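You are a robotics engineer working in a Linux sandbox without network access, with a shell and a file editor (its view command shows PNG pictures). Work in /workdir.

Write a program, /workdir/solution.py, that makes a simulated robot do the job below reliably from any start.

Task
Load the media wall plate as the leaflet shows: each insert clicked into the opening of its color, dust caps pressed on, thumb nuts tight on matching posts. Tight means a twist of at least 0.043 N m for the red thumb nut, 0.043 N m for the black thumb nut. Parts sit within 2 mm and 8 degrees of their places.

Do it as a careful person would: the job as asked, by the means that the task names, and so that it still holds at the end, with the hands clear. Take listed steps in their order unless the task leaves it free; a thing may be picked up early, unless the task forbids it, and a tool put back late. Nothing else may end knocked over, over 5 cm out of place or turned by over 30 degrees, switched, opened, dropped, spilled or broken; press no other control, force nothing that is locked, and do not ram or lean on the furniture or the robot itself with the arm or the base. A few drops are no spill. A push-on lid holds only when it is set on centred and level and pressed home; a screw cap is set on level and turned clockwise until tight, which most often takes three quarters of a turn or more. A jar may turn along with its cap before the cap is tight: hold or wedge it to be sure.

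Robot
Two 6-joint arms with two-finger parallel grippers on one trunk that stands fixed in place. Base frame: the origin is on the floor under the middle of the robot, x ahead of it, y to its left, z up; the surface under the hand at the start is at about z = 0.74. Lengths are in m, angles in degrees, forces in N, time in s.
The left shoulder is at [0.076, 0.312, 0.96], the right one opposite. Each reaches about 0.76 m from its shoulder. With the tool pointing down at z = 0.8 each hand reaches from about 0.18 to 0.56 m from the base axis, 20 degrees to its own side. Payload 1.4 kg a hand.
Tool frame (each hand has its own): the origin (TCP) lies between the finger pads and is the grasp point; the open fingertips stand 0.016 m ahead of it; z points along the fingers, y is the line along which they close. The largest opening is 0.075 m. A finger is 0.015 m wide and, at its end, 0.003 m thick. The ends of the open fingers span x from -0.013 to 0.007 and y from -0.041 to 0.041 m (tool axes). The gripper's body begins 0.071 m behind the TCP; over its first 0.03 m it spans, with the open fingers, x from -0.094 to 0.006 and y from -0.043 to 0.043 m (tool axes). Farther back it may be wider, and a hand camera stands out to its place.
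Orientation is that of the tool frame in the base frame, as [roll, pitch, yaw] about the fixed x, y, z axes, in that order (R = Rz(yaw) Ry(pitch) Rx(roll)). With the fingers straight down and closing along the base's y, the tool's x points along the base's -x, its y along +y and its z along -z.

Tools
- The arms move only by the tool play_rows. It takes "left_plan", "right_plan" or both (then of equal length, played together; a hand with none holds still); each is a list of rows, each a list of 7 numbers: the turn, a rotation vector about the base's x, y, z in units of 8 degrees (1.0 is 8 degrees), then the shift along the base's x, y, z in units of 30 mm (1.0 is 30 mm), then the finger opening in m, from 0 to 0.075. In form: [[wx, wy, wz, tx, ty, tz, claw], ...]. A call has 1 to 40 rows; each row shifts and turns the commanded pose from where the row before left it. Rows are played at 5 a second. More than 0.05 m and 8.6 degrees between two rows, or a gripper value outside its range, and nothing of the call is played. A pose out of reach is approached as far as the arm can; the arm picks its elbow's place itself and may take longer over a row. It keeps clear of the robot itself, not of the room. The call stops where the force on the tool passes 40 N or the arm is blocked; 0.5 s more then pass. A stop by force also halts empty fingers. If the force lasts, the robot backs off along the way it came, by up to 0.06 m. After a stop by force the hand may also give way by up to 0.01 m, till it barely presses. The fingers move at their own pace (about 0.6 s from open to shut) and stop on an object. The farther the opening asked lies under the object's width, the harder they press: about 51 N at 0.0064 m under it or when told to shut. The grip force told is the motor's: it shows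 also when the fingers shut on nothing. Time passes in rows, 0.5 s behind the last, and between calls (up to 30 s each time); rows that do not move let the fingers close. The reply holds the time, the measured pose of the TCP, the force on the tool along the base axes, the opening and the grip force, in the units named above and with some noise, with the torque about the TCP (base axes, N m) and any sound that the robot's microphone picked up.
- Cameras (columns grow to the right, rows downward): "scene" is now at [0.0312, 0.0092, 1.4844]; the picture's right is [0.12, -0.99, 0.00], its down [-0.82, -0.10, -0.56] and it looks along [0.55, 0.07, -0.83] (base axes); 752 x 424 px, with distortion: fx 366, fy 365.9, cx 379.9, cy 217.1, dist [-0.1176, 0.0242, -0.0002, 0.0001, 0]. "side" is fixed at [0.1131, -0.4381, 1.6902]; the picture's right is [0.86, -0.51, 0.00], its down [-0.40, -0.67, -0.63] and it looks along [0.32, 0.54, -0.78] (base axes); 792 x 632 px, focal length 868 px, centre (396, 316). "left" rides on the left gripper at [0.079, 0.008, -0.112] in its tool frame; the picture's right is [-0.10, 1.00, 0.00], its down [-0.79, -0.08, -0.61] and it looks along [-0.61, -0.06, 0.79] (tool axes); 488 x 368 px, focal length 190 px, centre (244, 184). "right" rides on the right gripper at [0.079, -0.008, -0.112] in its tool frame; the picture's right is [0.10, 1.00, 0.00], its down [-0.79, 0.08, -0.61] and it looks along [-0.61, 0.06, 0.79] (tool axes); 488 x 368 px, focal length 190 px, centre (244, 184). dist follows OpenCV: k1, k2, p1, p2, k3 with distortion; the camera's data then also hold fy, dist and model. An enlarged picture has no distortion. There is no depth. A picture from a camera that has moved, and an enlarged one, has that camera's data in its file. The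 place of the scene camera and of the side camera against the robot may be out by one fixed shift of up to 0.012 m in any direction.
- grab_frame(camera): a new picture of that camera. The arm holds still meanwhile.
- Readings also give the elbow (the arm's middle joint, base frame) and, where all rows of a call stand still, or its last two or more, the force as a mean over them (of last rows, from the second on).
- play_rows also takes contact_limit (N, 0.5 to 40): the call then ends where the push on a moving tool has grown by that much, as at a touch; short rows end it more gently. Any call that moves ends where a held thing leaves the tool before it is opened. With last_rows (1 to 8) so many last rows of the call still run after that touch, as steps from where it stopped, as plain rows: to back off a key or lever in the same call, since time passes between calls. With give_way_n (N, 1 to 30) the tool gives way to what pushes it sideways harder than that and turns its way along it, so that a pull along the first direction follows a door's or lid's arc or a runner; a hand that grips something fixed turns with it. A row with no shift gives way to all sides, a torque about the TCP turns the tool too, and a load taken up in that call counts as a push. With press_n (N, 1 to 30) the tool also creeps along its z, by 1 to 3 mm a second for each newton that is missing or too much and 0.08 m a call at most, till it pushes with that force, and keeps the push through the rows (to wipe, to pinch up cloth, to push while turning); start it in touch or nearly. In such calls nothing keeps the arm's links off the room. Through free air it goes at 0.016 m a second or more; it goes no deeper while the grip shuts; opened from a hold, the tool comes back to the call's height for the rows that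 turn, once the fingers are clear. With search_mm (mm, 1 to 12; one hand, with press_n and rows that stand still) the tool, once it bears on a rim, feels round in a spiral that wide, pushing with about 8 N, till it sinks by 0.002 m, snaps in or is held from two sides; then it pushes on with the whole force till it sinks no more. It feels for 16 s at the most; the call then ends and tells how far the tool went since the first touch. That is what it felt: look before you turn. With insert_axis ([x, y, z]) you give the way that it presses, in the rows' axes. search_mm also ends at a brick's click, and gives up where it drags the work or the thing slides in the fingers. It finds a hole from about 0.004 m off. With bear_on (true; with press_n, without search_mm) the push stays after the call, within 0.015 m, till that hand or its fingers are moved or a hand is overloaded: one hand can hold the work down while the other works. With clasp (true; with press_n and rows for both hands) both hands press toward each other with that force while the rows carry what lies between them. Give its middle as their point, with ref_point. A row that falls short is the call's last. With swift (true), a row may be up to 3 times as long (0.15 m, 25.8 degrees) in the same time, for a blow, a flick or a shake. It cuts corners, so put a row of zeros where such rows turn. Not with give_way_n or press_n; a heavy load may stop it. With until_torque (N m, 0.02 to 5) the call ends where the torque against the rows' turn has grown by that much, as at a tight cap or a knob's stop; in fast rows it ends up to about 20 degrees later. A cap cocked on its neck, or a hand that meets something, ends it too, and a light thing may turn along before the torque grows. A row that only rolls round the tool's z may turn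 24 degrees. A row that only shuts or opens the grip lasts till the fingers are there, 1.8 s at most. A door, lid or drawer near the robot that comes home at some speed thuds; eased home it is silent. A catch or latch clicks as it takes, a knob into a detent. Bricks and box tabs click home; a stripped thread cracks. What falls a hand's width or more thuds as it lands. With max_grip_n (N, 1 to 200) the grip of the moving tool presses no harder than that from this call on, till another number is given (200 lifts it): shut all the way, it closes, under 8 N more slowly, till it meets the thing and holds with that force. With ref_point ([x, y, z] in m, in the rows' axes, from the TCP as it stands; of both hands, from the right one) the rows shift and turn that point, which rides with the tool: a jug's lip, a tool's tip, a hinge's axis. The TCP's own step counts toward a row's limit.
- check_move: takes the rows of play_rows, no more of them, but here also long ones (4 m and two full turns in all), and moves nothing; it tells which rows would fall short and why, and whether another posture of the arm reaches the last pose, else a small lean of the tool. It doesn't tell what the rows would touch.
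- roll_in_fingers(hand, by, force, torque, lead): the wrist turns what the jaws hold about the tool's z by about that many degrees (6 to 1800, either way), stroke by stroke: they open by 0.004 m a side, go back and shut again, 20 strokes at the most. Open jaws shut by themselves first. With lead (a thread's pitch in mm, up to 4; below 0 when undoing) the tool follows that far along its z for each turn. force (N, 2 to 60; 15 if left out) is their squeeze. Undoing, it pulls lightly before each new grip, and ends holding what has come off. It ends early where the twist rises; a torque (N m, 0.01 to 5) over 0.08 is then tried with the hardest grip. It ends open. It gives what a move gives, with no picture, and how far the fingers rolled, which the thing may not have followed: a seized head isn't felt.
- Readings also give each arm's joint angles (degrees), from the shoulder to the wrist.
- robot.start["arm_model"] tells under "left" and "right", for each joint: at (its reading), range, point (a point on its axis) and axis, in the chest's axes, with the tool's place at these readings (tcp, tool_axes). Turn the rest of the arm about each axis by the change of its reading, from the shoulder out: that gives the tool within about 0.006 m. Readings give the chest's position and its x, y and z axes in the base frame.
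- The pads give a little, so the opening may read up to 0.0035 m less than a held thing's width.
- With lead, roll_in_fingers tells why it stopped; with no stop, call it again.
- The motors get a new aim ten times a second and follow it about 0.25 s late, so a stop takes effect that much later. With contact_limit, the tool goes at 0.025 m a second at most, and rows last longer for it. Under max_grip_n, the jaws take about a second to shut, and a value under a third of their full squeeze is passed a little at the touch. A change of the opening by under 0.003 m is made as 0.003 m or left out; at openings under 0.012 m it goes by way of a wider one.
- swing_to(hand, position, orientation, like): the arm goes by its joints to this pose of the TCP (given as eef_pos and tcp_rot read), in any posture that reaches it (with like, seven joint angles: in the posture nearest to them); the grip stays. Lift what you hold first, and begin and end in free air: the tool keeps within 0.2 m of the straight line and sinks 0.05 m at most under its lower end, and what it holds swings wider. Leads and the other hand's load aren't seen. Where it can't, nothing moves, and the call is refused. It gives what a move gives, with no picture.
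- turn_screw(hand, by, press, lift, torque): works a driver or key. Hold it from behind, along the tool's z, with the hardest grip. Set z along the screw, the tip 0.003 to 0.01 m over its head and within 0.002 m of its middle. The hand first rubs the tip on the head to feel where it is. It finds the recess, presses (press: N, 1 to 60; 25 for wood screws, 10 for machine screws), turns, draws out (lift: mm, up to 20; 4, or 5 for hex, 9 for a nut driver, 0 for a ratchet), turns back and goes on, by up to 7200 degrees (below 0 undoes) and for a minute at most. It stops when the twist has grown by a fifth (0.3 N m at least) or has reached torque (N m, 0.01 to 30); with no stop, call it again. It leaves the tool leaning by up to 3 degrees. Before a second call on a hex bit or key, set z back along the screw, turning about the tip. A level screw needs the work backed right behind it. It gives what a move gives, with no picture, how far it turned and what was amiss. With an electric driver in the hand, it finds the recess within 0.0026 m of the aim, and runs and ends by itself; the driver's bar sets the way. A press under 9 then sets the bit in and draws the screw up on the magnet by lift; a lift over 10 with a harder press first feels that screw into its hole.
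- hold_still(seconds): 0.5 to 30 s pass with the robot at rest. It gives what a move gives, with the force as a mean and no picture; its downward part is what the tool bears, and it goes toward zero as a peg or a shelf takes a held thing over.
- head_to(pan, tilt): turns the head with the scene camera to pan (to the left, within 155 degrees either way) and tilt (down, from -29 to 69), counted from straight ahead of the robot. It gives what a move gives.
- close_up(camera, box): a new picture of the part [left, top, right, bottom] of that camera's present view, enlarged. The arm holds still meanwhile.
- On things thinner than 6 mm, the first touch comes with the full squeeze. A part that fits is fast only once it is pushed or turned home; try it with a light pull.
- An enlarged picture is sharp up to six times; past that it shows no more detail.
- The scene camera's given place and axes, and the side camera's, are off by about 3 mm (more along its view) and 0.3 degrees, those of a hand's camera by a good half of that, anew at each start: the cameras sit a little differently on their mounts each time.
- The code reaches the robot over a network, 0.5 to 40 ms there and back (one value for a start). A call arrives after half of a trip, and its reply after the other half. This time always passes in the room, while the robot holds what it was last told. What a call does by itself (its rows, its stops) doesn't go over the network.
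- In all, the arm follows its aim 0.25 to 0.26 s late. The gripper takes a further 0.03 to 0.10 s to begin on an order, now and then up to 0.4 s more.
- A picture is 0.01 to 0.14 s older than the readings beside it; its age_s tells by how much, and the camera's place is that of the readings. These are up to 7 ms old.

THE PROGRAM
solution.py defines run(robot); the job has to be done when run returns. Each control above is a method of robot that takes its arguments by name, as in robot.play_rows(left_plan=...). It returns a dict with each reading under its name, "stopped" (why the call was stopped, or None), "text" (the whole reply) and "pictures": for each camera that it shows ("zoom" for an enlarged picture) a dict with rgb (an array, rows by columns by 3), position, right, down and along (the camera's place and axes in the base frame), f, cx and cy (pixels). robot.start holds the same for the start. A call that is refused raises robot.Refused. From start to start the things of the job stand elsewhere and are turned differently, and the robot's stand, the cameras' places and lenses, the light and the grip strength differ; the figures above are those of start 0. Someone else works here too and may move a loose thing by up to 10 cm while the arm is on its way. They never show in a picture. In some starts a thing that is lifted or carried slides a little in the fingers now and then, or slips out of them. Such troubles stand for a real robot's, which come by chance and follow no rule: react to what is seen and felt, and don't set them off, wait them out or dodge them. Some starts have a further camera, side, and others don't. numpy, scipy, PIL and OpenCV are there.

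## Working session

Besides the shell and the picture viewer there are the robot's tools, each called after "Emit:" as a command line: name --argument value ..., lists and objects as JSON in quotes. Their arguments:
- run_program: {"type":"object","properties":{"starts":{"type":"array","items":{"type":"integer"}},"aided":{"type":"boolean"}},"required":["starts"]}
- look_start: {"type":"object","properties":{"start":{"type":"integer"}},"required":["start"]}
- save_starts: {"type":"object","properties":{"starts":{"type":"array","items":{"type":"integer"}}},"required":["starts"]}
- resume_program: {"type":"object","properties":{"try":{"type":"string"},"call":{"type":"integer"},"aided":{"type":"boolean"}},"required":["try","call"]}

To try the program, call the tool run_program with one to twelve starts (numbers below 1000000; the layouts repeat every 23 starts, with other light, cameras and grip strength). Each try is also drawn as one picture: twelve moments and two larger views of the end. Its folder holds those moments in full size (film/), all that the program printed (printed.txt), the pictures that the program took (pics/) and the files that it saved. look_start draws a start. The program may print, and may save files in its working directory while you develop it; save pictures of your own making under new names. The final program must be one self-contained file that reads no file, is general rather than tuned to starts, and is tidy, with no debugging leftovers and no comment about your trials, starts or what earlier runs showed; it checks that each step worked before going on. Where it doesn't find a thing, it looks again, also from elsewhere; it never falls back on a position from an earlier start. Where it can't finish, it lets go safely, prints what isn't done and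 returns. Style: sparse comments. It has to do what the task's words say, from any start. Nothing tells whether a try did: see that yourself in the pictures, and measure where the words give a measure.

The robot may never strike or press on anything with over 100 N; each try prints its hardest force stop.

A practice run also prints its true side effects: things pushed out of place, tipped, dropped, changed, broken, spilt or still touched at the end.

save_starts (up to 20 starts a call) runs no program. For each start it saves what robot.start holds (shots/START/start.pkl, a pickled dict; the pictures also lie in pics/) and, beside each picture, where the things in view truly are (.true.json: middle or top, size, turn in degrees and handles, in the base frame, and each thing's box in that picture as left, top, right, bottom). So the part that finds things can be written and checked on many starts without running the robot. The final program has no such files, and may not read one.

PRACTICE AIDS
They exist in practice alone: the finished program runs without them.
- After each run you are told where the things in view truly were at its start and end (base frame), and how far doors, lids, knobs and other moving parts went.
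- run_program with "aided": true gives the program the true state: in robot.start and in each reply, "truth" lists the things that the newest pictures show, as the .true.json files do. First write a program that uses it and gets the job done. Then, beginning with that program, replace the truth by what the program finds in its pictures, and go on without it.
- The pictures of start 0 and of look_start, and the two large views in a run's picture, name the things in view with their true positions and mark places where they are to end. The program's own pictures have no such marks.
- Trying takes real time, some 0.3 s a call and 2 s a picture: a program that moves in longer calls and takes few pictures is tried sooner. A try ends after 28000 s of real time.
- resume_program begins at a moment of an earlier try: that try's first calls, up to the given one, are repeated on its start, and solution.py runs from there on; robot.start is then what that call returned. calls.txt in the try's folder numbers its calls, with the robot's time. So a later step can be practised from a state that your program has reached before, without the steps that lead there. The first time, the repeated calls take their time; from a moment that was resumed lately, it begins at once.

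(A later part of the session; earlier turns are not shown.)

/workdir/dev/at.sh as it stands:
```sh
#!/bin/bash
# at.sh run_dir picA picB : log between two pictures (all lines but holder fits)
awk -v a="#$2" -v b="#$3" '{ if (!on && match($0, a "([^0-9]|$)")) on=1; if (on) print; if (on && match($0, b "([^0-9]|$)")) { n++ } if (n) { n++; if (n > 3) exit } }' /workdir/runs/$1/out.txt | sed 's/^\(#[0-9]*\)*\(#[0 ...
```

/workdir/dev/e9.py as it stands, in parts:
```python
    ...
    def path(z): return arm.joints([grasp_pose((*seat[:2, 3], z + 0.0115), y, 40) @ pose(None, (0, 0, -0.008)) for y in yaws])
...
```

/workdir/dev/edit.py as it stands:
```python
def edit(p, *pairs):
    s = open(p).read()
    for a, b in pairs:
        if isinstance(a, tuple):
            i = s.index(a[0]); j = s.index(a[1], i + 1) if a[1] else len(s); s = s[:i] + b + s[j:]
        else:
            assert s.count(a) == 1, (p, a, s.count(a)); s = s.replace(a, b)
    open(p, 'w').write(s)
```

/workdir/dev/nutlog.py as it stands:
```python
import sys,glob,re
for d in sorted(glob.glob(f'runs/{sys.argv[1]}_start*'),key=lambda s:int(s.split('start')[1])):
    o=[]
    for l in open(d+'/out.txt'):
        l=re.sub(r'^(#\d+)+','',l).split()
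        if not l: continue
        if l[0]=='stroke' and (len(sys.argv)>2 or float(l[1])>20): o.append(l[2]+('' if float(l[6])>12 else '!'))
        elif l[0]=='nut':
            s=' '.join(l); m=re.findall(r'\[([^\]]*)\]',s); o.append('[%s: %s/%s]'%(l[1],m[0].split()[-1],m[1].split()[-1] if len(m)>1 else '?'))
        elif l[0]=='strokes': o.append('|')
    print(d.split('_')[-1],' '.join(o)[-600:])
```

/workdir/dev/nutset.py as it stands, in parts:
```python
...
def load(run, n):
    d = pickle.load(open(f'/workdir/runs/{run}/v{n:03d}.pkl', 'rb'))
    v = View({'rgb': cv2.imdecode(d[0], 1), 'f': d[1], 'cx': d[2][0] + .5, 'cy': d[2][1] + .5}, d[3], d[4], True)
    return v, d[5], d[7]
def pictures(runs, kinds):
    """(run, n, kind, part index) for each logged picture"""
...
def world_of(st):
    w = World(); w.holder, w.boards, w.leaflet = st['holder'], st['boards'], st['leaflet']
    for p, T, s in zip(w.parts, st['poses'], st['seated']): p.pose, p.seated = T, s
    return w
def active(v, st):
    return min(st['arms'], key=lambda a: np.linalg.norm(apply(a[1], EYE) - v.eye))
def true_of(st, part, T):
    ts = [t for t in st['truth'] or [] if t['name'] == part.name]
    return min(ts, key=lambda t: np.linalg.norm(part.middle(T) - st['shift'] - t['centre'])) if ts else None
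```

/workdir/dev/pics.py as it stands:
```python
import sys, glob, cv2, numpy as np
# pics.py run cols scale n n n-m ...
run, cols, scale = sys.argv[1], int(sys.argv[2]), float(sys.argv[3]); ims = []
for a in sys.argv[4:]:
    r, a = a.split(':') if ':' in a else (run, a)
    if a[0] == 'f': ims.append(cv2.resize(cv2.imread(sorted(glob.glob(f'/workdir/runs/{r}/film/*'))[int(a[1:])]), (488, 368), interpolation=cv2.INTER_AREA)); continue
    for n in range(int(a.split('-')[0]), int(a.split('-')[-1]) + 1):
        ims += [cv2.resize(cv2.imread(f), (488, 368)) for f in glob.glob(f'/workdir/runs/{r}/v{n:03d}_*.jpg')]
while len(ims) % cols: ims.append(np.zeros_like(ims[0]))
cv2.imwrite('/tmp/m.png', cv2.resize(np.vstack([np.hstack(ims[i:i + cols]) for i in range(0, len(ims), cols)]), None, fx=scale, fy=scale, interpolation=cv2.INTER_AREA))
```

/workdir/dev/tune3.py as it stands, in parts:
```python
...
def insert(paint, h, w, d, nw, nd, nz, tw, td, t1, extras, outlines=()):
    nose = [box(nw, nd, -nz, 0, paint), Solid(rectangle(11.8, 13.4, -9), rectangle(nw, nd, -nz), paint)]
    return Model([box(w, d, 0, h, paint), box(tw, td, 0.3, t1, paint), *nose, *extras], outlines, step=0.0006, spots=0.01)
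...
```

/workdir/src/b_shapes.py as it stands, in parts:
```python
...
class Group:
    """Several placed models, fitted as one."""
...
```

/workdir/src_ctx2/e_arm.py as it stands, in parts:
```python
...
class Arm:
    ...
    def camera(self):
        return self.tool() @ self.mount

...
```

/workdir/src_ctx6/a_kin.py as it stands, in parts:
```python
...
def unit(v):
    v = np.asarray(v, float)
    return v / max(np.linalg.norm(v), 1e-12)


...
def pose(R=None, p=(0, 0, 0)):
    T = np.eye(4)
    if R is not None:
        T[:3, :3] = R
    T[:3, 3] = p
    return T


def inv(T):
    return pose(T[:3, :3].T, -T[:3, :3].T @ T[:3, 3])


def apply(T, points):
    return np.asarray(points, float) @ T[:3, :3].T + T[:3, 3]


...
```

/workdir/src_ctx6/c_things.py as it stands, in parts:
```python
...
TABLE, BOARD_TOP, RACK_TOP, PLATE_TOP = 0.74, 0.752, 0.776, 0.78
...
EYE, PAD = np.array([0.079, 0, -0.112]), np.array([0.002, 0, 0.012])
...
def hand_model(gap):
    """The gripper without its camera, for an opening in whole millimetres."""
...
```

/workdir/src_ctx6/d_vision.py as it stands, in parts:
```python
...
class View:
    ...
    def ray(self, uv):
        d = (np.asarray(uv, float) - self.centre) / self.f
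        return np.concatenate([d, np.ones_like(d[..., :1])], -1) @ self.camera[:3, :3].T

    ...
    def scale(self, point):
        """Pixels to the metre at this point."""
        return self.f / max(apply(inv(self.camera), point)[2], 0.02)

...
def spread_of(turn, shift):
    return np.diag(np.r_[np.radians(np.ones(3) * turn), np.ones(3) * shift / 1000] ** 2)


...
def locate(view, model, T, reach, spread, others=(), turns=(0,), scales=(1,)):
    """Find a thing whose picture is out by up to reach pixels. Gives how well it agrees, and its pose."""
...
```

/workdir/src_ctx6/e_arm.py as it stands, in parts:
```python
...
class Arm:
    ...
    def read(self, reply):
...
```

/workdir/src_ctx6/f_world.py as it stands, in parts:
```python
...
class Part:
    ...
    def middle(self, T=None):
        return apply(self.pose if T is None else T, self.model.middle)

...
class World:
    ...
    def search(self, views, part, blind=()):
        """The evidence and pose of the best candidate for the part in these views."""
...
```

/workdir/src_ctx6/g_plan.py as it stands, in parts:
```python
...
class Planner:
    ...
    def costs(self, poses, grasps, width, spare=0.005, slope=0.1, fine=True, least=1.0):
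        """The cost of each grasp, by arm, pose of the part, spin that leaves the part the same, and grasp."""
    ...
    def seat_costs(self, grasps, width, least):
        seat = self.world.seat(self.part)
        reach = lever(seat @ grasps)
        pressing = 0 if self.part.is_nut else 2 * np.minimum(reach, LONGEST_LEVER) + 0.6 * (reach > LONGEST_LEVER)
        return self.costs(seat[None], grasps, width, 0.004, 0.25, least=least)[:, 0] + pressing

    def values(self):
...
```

```bash
cd /workdir && export OMP_NUM_THREADS=1 && grep -E "022_start(8|2) .*coax" /tmp/edge.txt | head -22; dev/at.sh 022_start8 44 58 | cut -c1-170
```

```text
022_start2 31 white coax coupler elev 12 0.60 0.4 -0.4 | 0.60 0.4 -0.4
022_start2 33 white coax coupler elev 7 0.62 2.4 -0.4 | 0.62 2.4 -0.4
022_start2 35 white coax coupler elev 5 0.62 3.8 -0.1 | 0.62 3.8 -0.1
022_start2 37 white coax coupler elev 6 0.60 1.4 0.1 | 0.60 1.4 0.1
022_start2 40 white coax coupler elev 5 0.62 3.1 0.5 | 0.62 3.1 0.5
022_start2 42 white coax coupler elev 5 0.62 2.4 -0.2 | 0.62 2.4 -0.2
022_start2 44 white coax coupler elev 6 0.60 2.1 -0.1 | 0.60 2.1 -0.1
022_start2 46 white coax coupler elev 6 0.60 2.2 0.2 | 0.60 2.2 0.2
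022_start2 48 white coax coupler elev 5 0.62 2.9 -0.5 | 0.62 2.9 -0.5
022_start2 50 white coax coupler elev 5 0.61 3.2 -0.2 | 0.61 3.2 -0.2
022_start2 52 white coax coupler elev 6 0.61 3.0 -0.0 | 0.61 3.0 -0.0
022_start2 54 white coax coupler elev 6 0.61 2.6 -0.4 | 0.61 2.6 -0.4
022_start2 59 white coax coupler elev 5 0.62 2.7 0.2 | 0.62 2.7 0.2
022_start2 61 white coax coupler elev 4 0.63 2.7 -0.4 | 0.63 4.2 -0.1
022_start2 69 white coax coupler elev 23 0.61 -1.3 -0.3 | 0.61 -1.3 -0.3
022_start8 46 white coax coupler elev 9 0.52 -0.1 0.1 | 0.52 -0.1 0.1
022_start8 48 white coax coupler elev 6 0.55 1.3 1.0 | 0.55 1.3 1.0
022_start8 50 white coax coupler elev 5 0.52 3.6 1.1 | 0.52 3.6 1.1
022_start8 52 white coax coupler elev 5 0.55 2.8 1.1 | 0.55 2.8 1.1
022_start8 54 white coax coupler elev 3 0.59 3.2 1.0 | 0.60 4.1 1.2
022_start8 56 white coax coupler elev 4 0.60 3.4 1.3 | 0.61 4.2 1.5
022_start8 58 white coax coupler elev 4 0.61 3.4 1.9 | 0.61 3.4 1.9
#44 to 13/61/0 [578.0 85.2 782.9] True
#45 attempt 0.6 278
#46 sight 0.57 123 [-0.2 -0.3 0.2 -0.2 0.0 0.4] depth 0.4
#47 align [0.4 0.5 0.0] over 5.5 [-0.2 -0.5 -0.2] [-1.9 -1.8 1.3] true [-1.2 1.8 22.1] tilt 1
#48 sight 0.61 101 [-0.6 1.2 -0.3 0.5 -0.0 -0.6] depth -0.7
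#49 over seat [1.9 -0.0 0.6 -0.3 1.4 12.0] [-1.4 -1.8 -0.2] true [-0.7 -0.4 12.1] tilt 2
#50 sight 0.61 102 [-0.2 -0.1 -0.1 0.1 -0.0 -0.2] depth -0.3
#51 align [-0.1 -3.0 0.0] over 4.6 [0.5 0.6 0.6] [-0.4 -1.1 0.6] true [1.1 3.3 13.1] tilt 1
#52 sight 0.6 94 [-0.1 0.0 -0.0 0.0 -0.0 -0.1] depth -0.1
#53 align [0.2 0.2 0.0] over 4.9 [0.2 -0.7 0.7] [-1.3 -1.1 1.2] true [-1.8 3.9 13.1] tilt 1
#54 sight 0.6 88 [-0.3 0.3 -0.1 0.2 -0.0 -0.3] depth -0.4
#55 over seat [0.8 -0.6 1.2 -0.1 0.4 8.8] [-0.7 -0.9 4.1] true [-1.0 2.7 9.1] tilt 0
 stir 1.5 [0.1 -1.9 -0.2]
 stir 2.1 [0.3 2.5 0.3]
 stir 2.7 [0.3 4.0 -0.3]
 stir 3.2 [-0.0 3.6 -0.9]
 stir 3.8 [-0.4 -4.0 -1.5]
 stir 4.4 [-0.9 -8.2 -1.1]
#56 sight 0.6 77 [0.2 -0.2 0.1 -0.1 0.0 0.1] depth 0.1
#57 over seat [0.4 0.1 0.3 -3.8 -0.8 8.8] [-2.7 -2.6 2.2] true [2.3 4.1 9.1] tilt 0
 attempt 0 314
#58 sight 0.57 88 [-0.2 -0.0 -0.1 -0.1 -0.0 0.1] depth 0.1
#59 align [-0.1 -1.8 0.0] over 2.8 [0.5 0.3 0.2] [-0.3 0.6 1.4] true [-0.8 3.7 11.1] tilt 0
```

```bash
cd /workdir && export OMP_NUM_THREADS=1 && python3 dev/pics.py 022_start8 3 0.9 46-51 && echo ok
```

```text
ok
```

View /tmp/m.png

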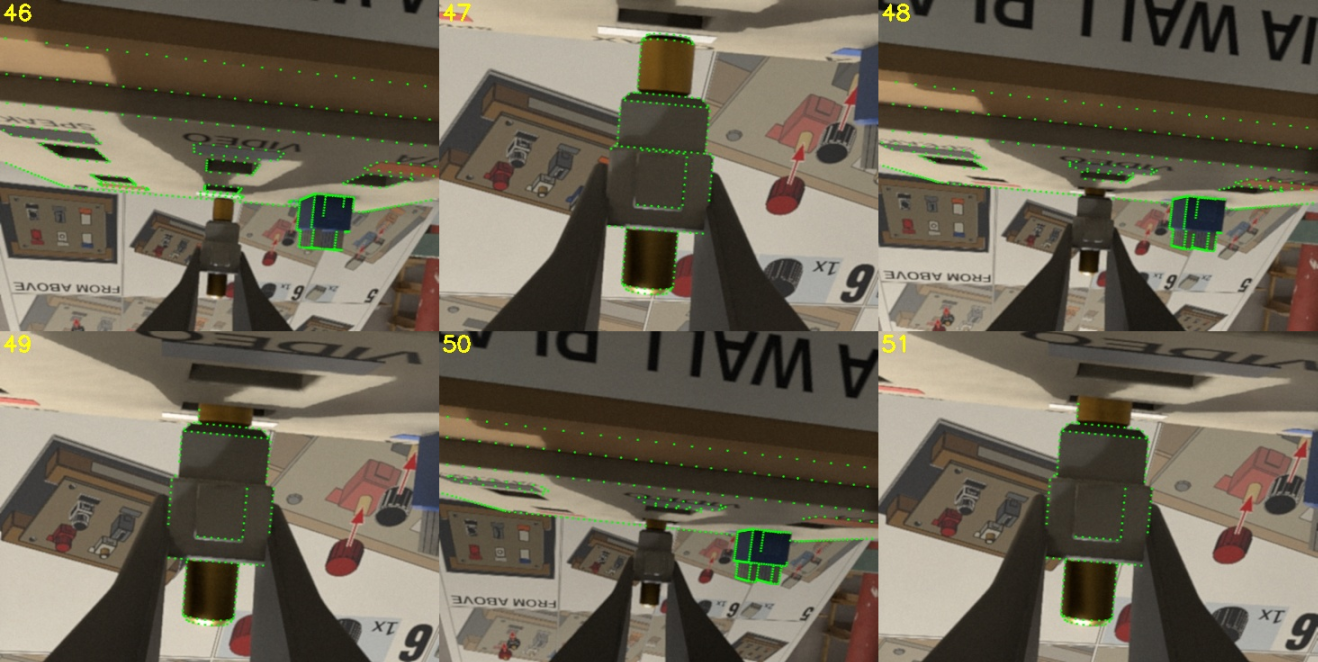

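```bash
cd /workdir && export OMP_NUM_THREADS=1 && cp src_ctx6/b_shapes.py src/b_shapes.py
cat > dev/t_edge2.py <<'E'
exec(open('/workdir/dev/nutset.py').read())
import collections
pics=list(pictures(sys.argv[1],('holder','sight'))); H=None; out=collections.defaultdict(list); last=None
for (run,n,kind,i),(r2,n2,k2,i2) in zip(pics,pics[1:]):
    if kind!='holder' or i not in (2,4,5): continue
    v,Ts,st=load(run,n); w=world_of(st); part=w.parts[i]; a=active(v,st)
    if a[3] is None: continue
    seat=w.seat(part); o=pose(None,seat[:3,3]); ray=unit(o[:3,3]-v.eye); elev=np.degrees(np.arcsin(-ray[2]))
    others=[(hand_model(round(1000*a[2])),a[1]),(part.model,a[1]@a[4])]
    grp=Group([(w.holder_model,w.holder)]+[(p.model,p.pose) for p in w.parts if p.seated],o)
    over=(a[1]@a[4])[2,3]-seat[2,3]
    if over>0.04:
        H=locate(v,grp,o,0.012*v.scale(o[:3,3]),spread_of(.7,2),others)[1]; e0=elev; first=n; last=(run,i); continue
    if last!=(run,i) or elev>14 or n>first+24: continue
    S=spread_of(.7,2); S[3:,3:]-=0.9995*S[3,3]*np.outer(ray,ray)
    sc,H=locate(v,grp,H,0.005*v.scale(o[:3,3]),S,others)
    if k2!='sight' or n2!=n+1: continue
    v2,T2,st2=load(run,n2); t=true_of(st2,part,T2[0])
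    if t is None: continue
    d=1000*(np.array(t['centre'])+st['shift']-seat[:3,3]-apply(inv(H),part.middle(T2[0]))); f=unit(ray*[1,1,0])
    out[run,i,first,round(e0)].append((sc,d@f,d@np.cross(Z,f),d[2]))
for k,r in out.items():
    r=np.array(r); print(*k,'score %.2f'%r[:,0].min(),'fwd',np.round(r[:,1],1),'side %.1f up %.1f'%tuple(np.median(r[:,2:],0)))
E
timeout 560 python3 dev/t_edge2.py 022
```

```text
022_start0 2 30 20 score 0.58 fwd [-0.8 -0.2 -0.1 -0.4  0.8] side 0.3 up 0.1
022_start0 5 60 20 score 0.58 fwd [0.8 0.4 0.9 1.1 1.4 1.6 6.1] side -0.1 up 0.0
022_start2 2 30 22 score 0.55 fwd [-0.1  1.2  1.7 -0.6  0.5 -0.5 -0.6 -0.5  0.8  0.6  1.4  0. ] side -0.6 up 0.2
022_start2 5 82 20 score 0.53 fwd [0.7 0.5 0.1 1.7 0.7 0.8 5.3] side -0.1 up 0.0
022_start3 2 30 19 score 0.52 fwd [-0.6 -0.8 -0.2  0.3  0.5  0.8  0.9  0.5 -0.6  1. ] side -0.5 up 0.5
022_start3 5 76 23 score 0.52 fwd [-0.1 -0.8 -0.4  0.4 -0.7 -0.5 -1.5] side -0.2 up 0.1
022_start4 2 30 22 score 0.53 fwd [1.9 2.3 2.5 1.7 2.7 3.1 2.8] side 0.2 up 0.1
022_start4 5 72 19 score 0.56 fwd [ 0.9  1.4  2.5  1.4  1.2 -0.2] side 0.6 up -0.2
022_start5 5 72 20 score 0.52 fwd [ 0.5  0.6 -0.5 -0.4 -1.  -0.4 -0.4 -1.6 -0.5] side -0.4 up 0.3
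022_start6 2 29 20 score 0.43 fwd [-1.8 -1.4 -1.7 -1.2 -0.8  0.7] side 0.4 up 0.5
022_start7 2 25 18 score 0.48 fwd [1.6 1.5 2.4 2.5 3.6 3.1 2.6 2.6] side 0.8 up 0.6
022_start7 2 102 19 score 0.49 fwd [0.5 1.7 2.1 1.9 2.9 1.9 2.1 1.9 2.3 1.5 2.1] side 0.9 up 0.3
022_start7 2 171 19 score 0.51 fwd [0.9 2.3 1.9 2.  3.2 2.4 2.2 3.4 3.3 1.6 1.7] side 1.0 up 0.4
022_start7 2 239 20 score 0.53 fwd [0.6 2.1 1.8 2.  2.7 2.1 1.5 2.3 2.6 3.9] side 0.7 up 0.6
022_start8 2 45 19 score 0.50 fwd [0.6 1.3 2.9 2.3 2.7 2.1 2.1 2.3 2.7 3.  3.1 1.5] side 0.9 up 0.3
022_start9 2 30 20 score 0.61 fwd [0.6 0.1 1.6 1.9 1.8 2.8 2.4 2.  2.3 2.3 2.1 1.1] side 0.1 up 0.1
022_start9 2 90 18 score 0.61 fwd [0.8 0.2 1.5 2.2 1.3 1.5 3.1 1.7 2.6 1.5 1.2 1. ] side -0.1 up 0.1
022_start10 2 33 20 score 0.55 fwd [ 0.3  0.5  0.4  1.1 -0.2  0.6  0.4] side 0.6 up 0.2
022_start10 5 71 21 score 0.55 fwd [0.7 1.8 2.7 2.2 2.9 2.8] side 0.0 up -0.2
```

```bash
cd /workdir && export OMP_NUM_THREADS=1 && cat dev/t_plan.py; cat dev/u.py; grep -h "to .*True" runs/022_*/out.txt | sed 's/^\(#[0-9]*\)*//' | awk '{print $2}' | sort | uniq -c | sort -k2 | awk '{printf "%s(%s) ", $2, $1}'
```

```text
exec(open('/workdir/dev/u.py').read())
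class Stub(Arm):
    def __init__(s, h): s.hand, s.offsets, s.base = h, np.zeros(6), np.zeros(3)
arms = [Stub(h) for h in HANDS]
def desc(T):
    R = T[:3, :3]; yaw = np.degrees(np.arctan2(-R[0, 1], R[1, 1])); d = rot(Z, -yaw) @ R[:, 2]
    return '%d/%d' % (round(yaw), round(np.degrees(np.arctan2(d[0], -d[2]))))
seen = set()
for f in sorted(glob.glob(f'runs/{sys.argv[1]}/found.pkl'), key=lambda f: int(f.split('start')[1].split('/')[0])):
    n = int(f.split('start')[1].split('/')[0])
    if n % 23 in seen: continue
    seen.add(n % 23)
    w = World(); w.holder, w.boards, w.leaflet, poses, shift = pickle.load(open(f, 'rb'))
    for p, T in zip(w.parts, poses): p.pose = T if T is None else w.settled(p, T)
    t0 = time.time(); out = []; rng = np.random.default_rng(0)
    for p in w.parts:
        if p.pose is None: out.append(p.name + ' none'); continue
        pl = Planner(w, arms, p); steps = []; total = None
        for k in range(5):
            g = pl.grasp()
            g = g or pl.pinch(rng)
            if g is None: steps.append('NOGRASP'); break
            c, arm, G, width, spare, exact = g; total = total or c
            d = pl.destination(arm, inv(G), width, exact)
            if d is None: steps.append('NODEST'); break
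            steps.append('%s%s%s %s>%s' % (arm.hand[0].upper(), 'xyz'[np.abs(G[:3, 1]).argmax()], {0.005: '', 0.003: '!'}[spare] if exact else 'PINCH(w%.0f a%.0f r%.1f)' % (width * 1000, *pl.pinched), desc(p.pose @ G), desc(d[0] @ G)) + ('' if d[1] else '@%.2f,%.1f' % tuple(p.middle(d[0])[:2])))
            if d[1]: break
            i = np.argmin([np.abs((S @ s)[:3] - d[0][:3]).sum() for S in pl.stages for s in p.spins]) // len(p.spins); p.pose = pl.stages[i]
        if len(sys.argv) > 2 or len(steps) > 2 or 'NO' in steps[-1] or total > 3 or 'PINCH' in steps[0]: out.append('%s%s %.1f: %s' % (p.paint[:3], p.kind.split()[1][:2], total or -1, ' | '.join(steps)))
        p.pose, p.seated = w.seat(p), True
    print(n, '%.0fs' % (time.time() - t0), '\n   '.join(out), flush=True)
import pickle, glob, json, sys, time
for f in sorted(glob.glob('/workdir/src/[a-i]_*.py')): exec(compile(open(f).read(), f, 'exec'))
np.set_printoptions(precision=3, suppress=True, linewidth=200)
def stack(ims, cols):
    H = max(i.shape[0] for i in ims); W = max(i.shape[1] for i in ims)
    ims = [cv2.copyMakeBorder(i, 0, H - i.shape[0] + 2, 0, W - i.shape[1] + 2, cv2.BORDER_CONSTANT) for i in ims]
    while len(ims) % cols: ims.append(np.zeros_like(ims[0]))
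    return np.vstack([np.hstack(ims[i:i + cols]) for i in range(0, len(ims), cols)])
def draw(view, items, others=(), im=None):
    im = np.ascontiguousarray(view.rgb[..., ::-1]).copy() if im is None else im
    for model, T, col in items:
        for p in view.outline(model, T, [o for o in others if o[1] is not T])[1]:
            cv2.circle(im, tuple(np.round(p * 8).astype(int)), 4, col, -1, cv2.LINE_AA, 3)
    return im
-2/61/0(1) -3/30/1(1) -3/31/0(1) -3/40/0(1) -3/41/0(2) -3/59/-1(1) -3/60/0(1) -3/61/0(1) -30/61/0(1) -33/62/0(1) -34/59/0(1) -34/61/-1(1) -34/70/0(1) -35/61/-1(1) -4/29/0(1) -4/41/0(2) -4/61/0(1) -40/51/-1(1) -44/62/0(1) -47/61/0(2) -49/62/1(1) -5/30/-1(1) -5/31/0(1) -5/61/0(1) -6/33/-1(1) -6/59/0(1) -6/61/1(1) -7/62/0(1) -8/19/0(1) -8/61/0(1) -82/-42/1(1) -85/-42/0(1) -9/61/0(2) -9/61/1(1) -90/-41/0(1) -92/-41/-1(1) -93/-41/0(1) 0/20/0(1) 0/30/-1(1) 0/30/0(1) 0/60/-1(1) 0/61/0(1) 0/63/0(1) 1/61/0(1) 12/29/0(1) 12/30/0(1) 12/40/-1(1) 13/61/0(1) 26/60/0(1) 5/29/0(1) 5/30/0(1) 5/61/0(1) 54/38/0(1) 8/39/1(1) 8/60/0(2) 83/58/0(1) 83/60/0(1) 9/23/0(1) 9/30/0(1) 9/51/0(1) 9/60/-1(1) 9/61/1(1) 91/-61/0(1) 98/-41/0(1) 
```

```bash
cd /workdir && export OMP_NUM_THREADS=1 && python3 - <<'E'
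import sys; sys.path.insert(0,'dev')
from edit import edit
edit('src/g_plan.py',
("""        return self.costs(seat[None], grasps, width, 0.004, 0.25, least=least)[:, 0] + pressing
""","""        edge_on = 1.6 * (apply(seat, grasps[:, :3, :3] @ EYE + grasps[:, :3, 3])[:, 2] < PLATE_TOP + 0.02)
        return self.costs(seat[None], grasps, width, 0.004, 0.25, least=least)[:, 0] + pressing + edge_on
"""))
E
ls runs/*/found.pkl | tr '\n' ' '; timeout 570 python3 dev/t_plan.py '01[7]*' all 2>&1 | grep -E "^[0-9]|whico|redpo|blapo" | cut -c1-150
```

```text
runs/016_start0/found.pkl runs/016_start10/found.pkl runs/016_start11/found.pkl runs/016_start12/found.pkl runs/016_start13/found.pkl runs/016_start3/found.pkl runs/016_start4/found.pkl runs/016_start5/found.pkl runs/016_start6/found.pkl runs/016_start7/found.pkl runs/016_start8/found.pkl runs/016_start9/found.pkl runs/017_start1/found.pkl runs/017_start14/found.pkl runs/017_start15/found.pkl runs/017_start16/found.pkl runs/017_start17/found.pkl runs/017_start18/found.pkl runs/017_start19/found.pkl runs/017_start2/found.pkl runs/017_start23/found.pkl runs/017_start28/found.pkl runs/017_start32/found.pkl runs/017_start35/found.pkl 1 7s bluja 0.2: Lx 0/31>-4/30
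   whico 3.9: Rz -9/50>120/-30@0.32,0.0 | Lx 30/-30>-4/60
   redpo 3.9: Lz -10/50>30/-30@0.32,0.0 | Rx -60/-30>-4/60
   blapo 0.2: Rx 0/30>-4/30
2 8s bluja 0.2: Lx 0/31>-6/30
   whico 4.6: Rz 4/30>0/30@0.39,-0.2 | Rx -90/-30>-6/60
   redpo 3.9: Lz -65/50>-150/-30@0.39,0.0 | Rx -60/-30>-6/60
   blapo 3.7: Rz 27/50>120/-30@0.32,0.0 | Lx 30/-30>-6/60
14 8s bluja 0.3: Lx 9/40>4/40
   whico 0.8: RxPINCH(w17 a86 r1.5) 60/39>90/39@0.39,-0.2 | Rx 90/-30>4/60
   redpo 0.2: Rx 0/30>4/30
   blapo 3.8: Rz -25/50>0/-30@0.32,-0.2 | Rx -90/-30>4/60
15 7s bluja 0.2: Lx 0/31>0/30
   whico 2.8: Ry 40/40>-60/30@0.39,0.0 | Ry 120/50>-90/-40
   redpo 0.2: Rx -1/30>0/30
   blapo 3.6: Rx 22/30>-30/30@0.39,0.0 | Rx 150/-30>0/60
16 8s bluja 0.3: Lx 2/41>3/40
   whico 0.5: Rx 0/41>3/40
   redpo 3.7: Rz -15/50>150/-30@0.39,0.0 | Lx 60/-30>3/60
   blapo 3.9: Rz 71/50>150/-30@0.39,0.0 | Lx 60/-30>3/60
17 7s bluja 0.3: Lx -3/40>4/40
   whico 2.4: Rz -6/20>90/20@0.39,0.0 | Ry 0/50>-86/-40
   redpo 0.2: Rx 0/30>4/30
   blapo 3.7: Lz -54/50>-60/-30@0.32,0.2 | Lx 30/-30>4/60
18 6s bluja 0.3: Lx 0/41>-3/40
   whico 0.9: Rx 0/51>-3/50
   redpo 3.7: Lz -68/50>60/-30@0.39,0.0 | Rx 150/-30>-3/60
   blapo 3.7: Rz -12/50>-60/-30@0.32,0.0 | Lx 30/-30>-3/60
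19 7s bluja 0.2: Lx -2/31>-7/30
   whico 2.5: Rx -1/61>-7/60
   redpo 0.5: Rx -1/40>-7/40
   blapo 4.9: Ry 2/39>60/20@0.39,0.0 | Rz 150/-30>60/50@0.39,0.0 | Rx 150/-30>-7/60
23 9s bluja 0.2: Lx 2/31>9/30
   whico 3.7: Rz 4/50>120/-30@0.32,0.0 | Lx 30/-30>9/60
   redpo 1.0: RzPINCH(w47 a20 r2.9) -10/38>-61/-32@0.32,0.0 | Lx 30/-30>9/60
   blapo 4.9: Rz -16/40>120/-30@0.32,0.0 | Lx 30/-30>9/60
28 9s bluja 0.3: Lx -12/40>5/40
   whico 2.3: Ry -91/-2>90/-20@0.39,-0.1 | Ry 90/50>-85/-40
   redpo 1.2: RyPINCH(w10 a23 r1.9) 75/14>0/14@0.39,0.0 | Ry 0/50>-85/-40
   blapo 2.3: Ry -81/30>0/30@0.39,0.0 | Ry 0/50>-85/-40
32 7s bluja 0.2: Lx 0/21>8/20
   whico 0.7: RxPINCH(w17 a67 r2.0) 73/53>90/53@0.39,0.2 | Lx 90/-30>8/60
   redpo 3.6: Rx 40/40>-60/40@0.39,-0.2 | Rx -60/-30>8/60
   blapo 3.7: Rz 74/50>-60/-30@0.32,0.0 | Lx 30/-30>8/60
35 6s bluja 0.2: Lx 22/30>2/30
   whico 5.0: Rz -2/20>120/20@0.39,0.0 | Ly -150/-30>-88/60
   redpo 2.7: Rx -84/-30>2/60
   blapo 4.9: Ry 19/40>60/40@0.39,0.0 | Rz 150/-30>0/50@0.39,-0.2 | Rx -90/-30>2/60
```

```bash
cd /workdir && export OMP_NUM_THREADS=1 && python3 - <<'E'
s=open('dev/t_edge2.py').read()
s=s.replace("e0=elev; first=n;","e0=elev; first=n; held=None;")
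s=s.replace("    d=1000*(","    if held is None: held=inv(v2.camera)@T2[0]\n    drift=1000*(part.middle(T2[0])-part.middle(v2.camera@held))@unit(ray*[1,1,0])\n    d=1000*(")
s=s.replace("d[2]))\n","d[2],drift))\n")
s=s.replace("""print(*k,'score %.2f'%r[:,0].min(),'fwd',np.round(r[:,1],1),'side %.1f up %.1f'%tuple(np.median(r[:,2:],0)))""","print(*k,'frozen',np.round(r[:8,1]+r[:8,4],1),'drift',np.round(r[:8,4],1))")
open('dev/t_edge2.py','w').write(s)
E
timeout 560 python3 dev/t_edge2.py 022
```

```text
022_start0 2 30 20 frozen [-0.8 -0.6 -0.6 -0.7 -0.8] drift [ 0.  -0.4 -0.5 -0.4 -1.6]
022_start0 5 60 20 frozen [0.8 0.2 0.5 0.7 1.1 0.4 0.2] drift [ 0.  -0.3 -0.4 -0.4 -0.3 -1.3 -5.9]
022_start2 2 30 22 frozen [-0.1 -0.1  0.2 -1.2 -0.6 -1.5 -1.3 -1.2] drift [-0.  -1.3 -1.5 -0.7 -1.1 -1.1 -0.7 -0.8]
022_start2 5 82 20 frozen [ 0.7  0.5 -0.3  1.4  0.4  0.6 -0.2] drift [-0.   0.  -0.3 -0.2 -0.3 -0.3 -5.4]
022_start3 2 30 19 frozen [-0.6 -0.7 -0.5 -0.1 -0.7 -0.3 -1.  -0.2] drift [ 0.   0.1 -0.4 -0.4 -1.2 -1.2 -1.9 -0.7]
022_start3 5 76 23 frozen [-0.1 -0.6 -0.4  0.6 -0.4 -0.3 -1.3] drift [0.  0.1 0.1 0.2 0.3 0.2 0.2]
022_start4 2 30 22 frozen [1.9 2.2 2.1 1.3 2.2 2.  1.2] drift [ 0.  -0.  -0.4 -0.5 -0.5 -1.  -1.7]
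022_start4 5 72 19 frozen [0.9 1.6 2.3 1.5 2.  1.7] drift [ 0.   0.1 -0.1  0.1  0.8  1.9]
022_start5 5 72 20 frozen [ 0.5  0.3  0.8  0.1 -0.2  0.1 -0.6 -0.4] drift [-0.  -0.2  1.3  0.6  0.8  0.5 -0.1  1.3]
022_start6 2 29 20 frozen [-1.8 -1.3 -2.3 -2.6 -1.9 -1.7] drift [ 0.   0.  -0.6 -1.4 -1.1 -2.4]
022_start7 2 25 18 frozen [1.6 0.7 1.5 1.3 2.2 1.8 1.3 1.3] drift [-0.  -0.8 -1.  -1.2 -1.3 -1.3 -1.3 -1.3]
022_start7 2 102 19 frozen [0.5 0.9 1.2 1.  1.3 0.7 1.1 1.1] drift [-0.  -0.8 -0.9 -0.9 -1.6 -1.2 -1.  -0.8]
022_start7 2 171 19 frozen [0.9 1.3 0.8 1.1 1.8 1.1 0.9 1.6] drift [-0.  -1.  -1.1 -0.9 -1.4 -1.3 -1.3 -1.8]
022_start7 2 239 20 frozen [0.6 1.  1.  1.3 1.6 0.8 0.7 1.5] drift [ 0.  -1.1 -0.7 -0.7 -1.  -1.3 -0.8 -0.8]
022_start8 2 45 19 frozen [0.6 0.5 2.  1.4 1.5 1.2 1.2 1.4] drift [ 0.  -0.9 -0.9 -0.9 -1.2 -1.  -0.9 -0.9]
022_start9 2 30 20 frozen [0.6 0.1 1.1 1.1 1.1 1.8 1.4 1.1] drift [ 0.  -0.  -0.5 -0.8 -0.7 -1.  -0.9 -0.9]
022_start9 2 90 18 frozen [0.8 0.2 0.9 1.6 0.7 0.8 0.8 1.1] drift [ 0.  -0.  -0.5 -0.6 -0.5 -0.8 -2.4 -0.6]
022_start10 2 33 20 frozen [ 0.3  0.3 -0.1  0.4 -0.8 -0.1 -1.4] drift [-0.  -0.1 -0.5 -0.7 -0.6 -0.7 -1.8]
022_start10 5 71 21 frozen [0.7 1.6 2.5 1.8 1.7 2.7] drift [-0.  -0.2 -0.2 -0.5 -1.2 -0.2]
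```

```bash
cd /workdir
python3 - <<'E'
import glob,re,collections
res=collections.defaultdict(list)
for d in glob.glob('runs/022_start*'):
    name=None; last=None
    for l in open(d+'/out.txt'):
        l=re.sub(r'^(#\d+)+','',l)
        m=re.match(r'^((?:\w+ ){2,3})(\d+)$',l)
        if m: name=m[1].split()[-1]
        m=re.match(r'\s+stir (\S+)',l)
        if m: last=float(m[1])
        m=re.search(r'over seat.*true \[(.*?)\]',l)
        if m and last:
            z=float(m[1].split()[2]); res[name,z<(9 if name=='nut' else 7.2 if name=='jack' else 6)].append(last); last=None
for k in sorted(res): print(k,sorted(collections.Counter(res[k]).items()))
E
```

```text
('cap', False) [(1.3, 1), (3.4, 1)]
('cap', True) [(1.3, 2), (1.6, 1)]
('coupler', False) [(2.7, 1), (3.8, 5), (4.4, 27)]
('coupler', True) [(1.5, 2), (2.1, 1), (2.7, 1), (3.2, 1), (3.8, 3), (4.4, 1)]
('jack', False) [(2.7, 1), (4.4, 1)]
('jack', True) [(3.2, 1), (3.8, 1), (4.4, 9)]
('nut', False) [(3.8, 8), (4.4, 2)]
('nut', True) [(1.5, 3), (2.1, 3), (2.7, 3), (4.4, 7)]
('post', False) [(3.8, 1), (4.4, 2)]
('post', True) [(1.5, 5), (2.1, 3), (2.7, 2)]
```

```bash
cd /workdir && python3 - <<'E'
import glob,re,collections
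for d in sorted(glob.glob('runs/022_start*')):
    name=None; seq=[]; before=''
    for l in open(d+'/out.txt'):
        l=re.sub(r'^(#\d+)+','',l)
        m=re.match(r'^((?:\w+ ){2,3})(\d+)$',l)
        if m: name=m[1].split()[-1]
        m=re.match(r'\s+stir (\S+) \[(.*)\]',l)
        if m: seq.append('/'.join(m[2].split()))
        m=re.search(r'over seat.*true \[(.*?)\]',l)
        if m:
            z=float(m[1].split()[2])
            if len(seq)>4 and name in('nut','jack') and z<9: print(d[9:],name,before,'|',' '.join(seq),'|',' '.join(m[1].split()))
            seq=[]; before=' '.join(m[1].split())
E
```

```text
start0 jack -0.3 -0.4 8.5 | 0.7/0.9/-0.3 0.6/2./-0.5 -0.1/2.3/-1.2 -1.8/-2.2/-1.7 -0.9/-4.3/-1.3 0.1/-4.2/-0.9 | -0.3 -0.4 7.5
start1 jack -0.5 -1.2 7.5 | 0.2/0.4/0. 0.1/1.6/-0.9 -0.5/1.4/-1.5 -1.3/-3.4/-1.8 -0.5/-4.8/-1.4 0.3/-4.6/-0.9 | -0.6 -0.2 6.5
start10 jack -0.5 -0. 8.5 | 0.5/1.5/0.1 0.1/2.3/-0.3 -0.4/1.4/-1.8 -1.4/-2.7/-2.1 -0.6/-4.9/-1.9 0.4/-3.8/-1.5 | -0.5 -0. 6.5
start10 nut 4.2 5.3 13.1 | 1.9/-0.8/0.1 -0.8/1.3/0.2 -1.5/1.9/-0.4 -1.5/2.2/-0.7 1.5/-1.7/-0.9 9.2/-10.4/-2.8 | 17.1 7.2 4.1
start10 nut -0.6 1. 12.1 | 0.7/0.1/0.5 0.9/2.2/0.4 0.6/3.5/0.2 0.2/3./-0.7 0.2/-1.1/-0.9 -2.3/-20./-4.5 | 18.4 2.2 -2.9
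start11 jack 0.7 0.4 7.5 | 0.4/2.5/-0.1 0.2/2.8/-0.5 -0.5/2.6/-1.1 -1.4/-3.1/-1.7 -0.4/-4.4/-0.8 0.7/-3.3/-0.3 | 0.7 0.4 6.5
start11 nut -0.7 -0.4 12.1 | 0.9/-0.1/0.3 -0.6/2.1/0.1 -1.2/2.8/-0.1 -1./1.6/-0.3 1.9/-1.8/-0.4 8.3/-10.1/-0.7 | 13.2 2.4 6.1
start2 jack 0.4 0.1 7.5 | 0.2/1./-0.4 0.1/2./-0.8 -0.5/2.2/-1.8 -1.3/-2.6/-2. -0.8/-4.9/-1.6 0.6/-4.2/-1.1 | 0.4 0.1 6.5
start2 nut 0.4 2. 12.1 | -0.7/-2.2/-0.2 1./0.4/0.2 1.4/2./0.2 1.3/3./-0.5 0.2/0.4/-1. -1.2/8.6/-4.8 | -5.3 -10.7 8.1
start2 nut -4.7 2.4 12.1 | -0.3/-1.7/-0.1 1.4/1.8/0.3 1.7/3.7/0. 1.4/4./-0.3 -0.7/1.1/-1.1 -1.9/7./-6.8 | -7.7 -6.9 6.1
start4 jack -0.1 -0.3 8.5 | 0.6/2.1/-0.6 0.5/3.6/-1. -0.1/2.8/-1.7 -1.2/-2.2/-2.1 -0.5/-4.1/-1.4 0.7/-2.9/-1.1 | -0.1 -0.3 5.5
start4 nut 4.9 4.6 12.1 | 0.2/0.5/0.2 -1./2.1/0.4 -2./3.4/0.1 -1.9/1.3/-0.4 2.2/-2.6/-0.3 11.3/-6.3/-6.1 | 13.8 7. 2.1
start5 jack 0.8 0.3 7.5 | 0.4/1.3/0. 0./2.1/-0.6 -0.4/1.7/-1.4 -1.6/-3.1/-1.8 -1.2/-4.7/-1.5 0.4/-3.9/-0.9 | 0.8 0.3 5.5
start6 jack 0.1 0.2 6.5 | 0.3/0.5/-0. 0.2/1.7/-0.5 -0.6/1.2/-0.9 -1.2/-3.1/-1.1 -0.6/-5./-1.2 | 0.1 0.2 5.5
start6 nut -0.1 0.8 12.1 | 0.1/-1.5/0. 0.3/2.1/-0. 0.1/3.4/-0.2 -0.6/2.2/-0.7 0.2/-2.2/-0.8 -4.6/-23.5/-4.9 | 18.9 -1.3 -4.9
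start7 jack -0.6 0.5 6.5 | 0.6/0.3/0.3 0.3/1.6/-0.2 -0.4/1.8/-0.2 -2.5/-1.6/-0.7 -1./-4.4/-0.6 0.4/-4.7/-0. | -0.6 0.5 5.5
start8 jack -0.6 0.3 8.5 | 1.1/1.6/-0.4 1./2.4/-0.6 0.2/2.9/-1. -1.6/-0.9/-1.5 -1.4/-3.1/-1.4 0.5/-3.8/-1.3 | -0.6 0.3 6.5
start9 jack 0.5 -0.2 7.5 | 0.4/0.5/-0. 0.4/1.7/-0.2 -0.3/1.9/-0.9 -2.3/-2.3/-1.5 -0.6/-4.6/-0.9 0.9/-3.9/-0.4 | 0.5 -0.2 6.5
```

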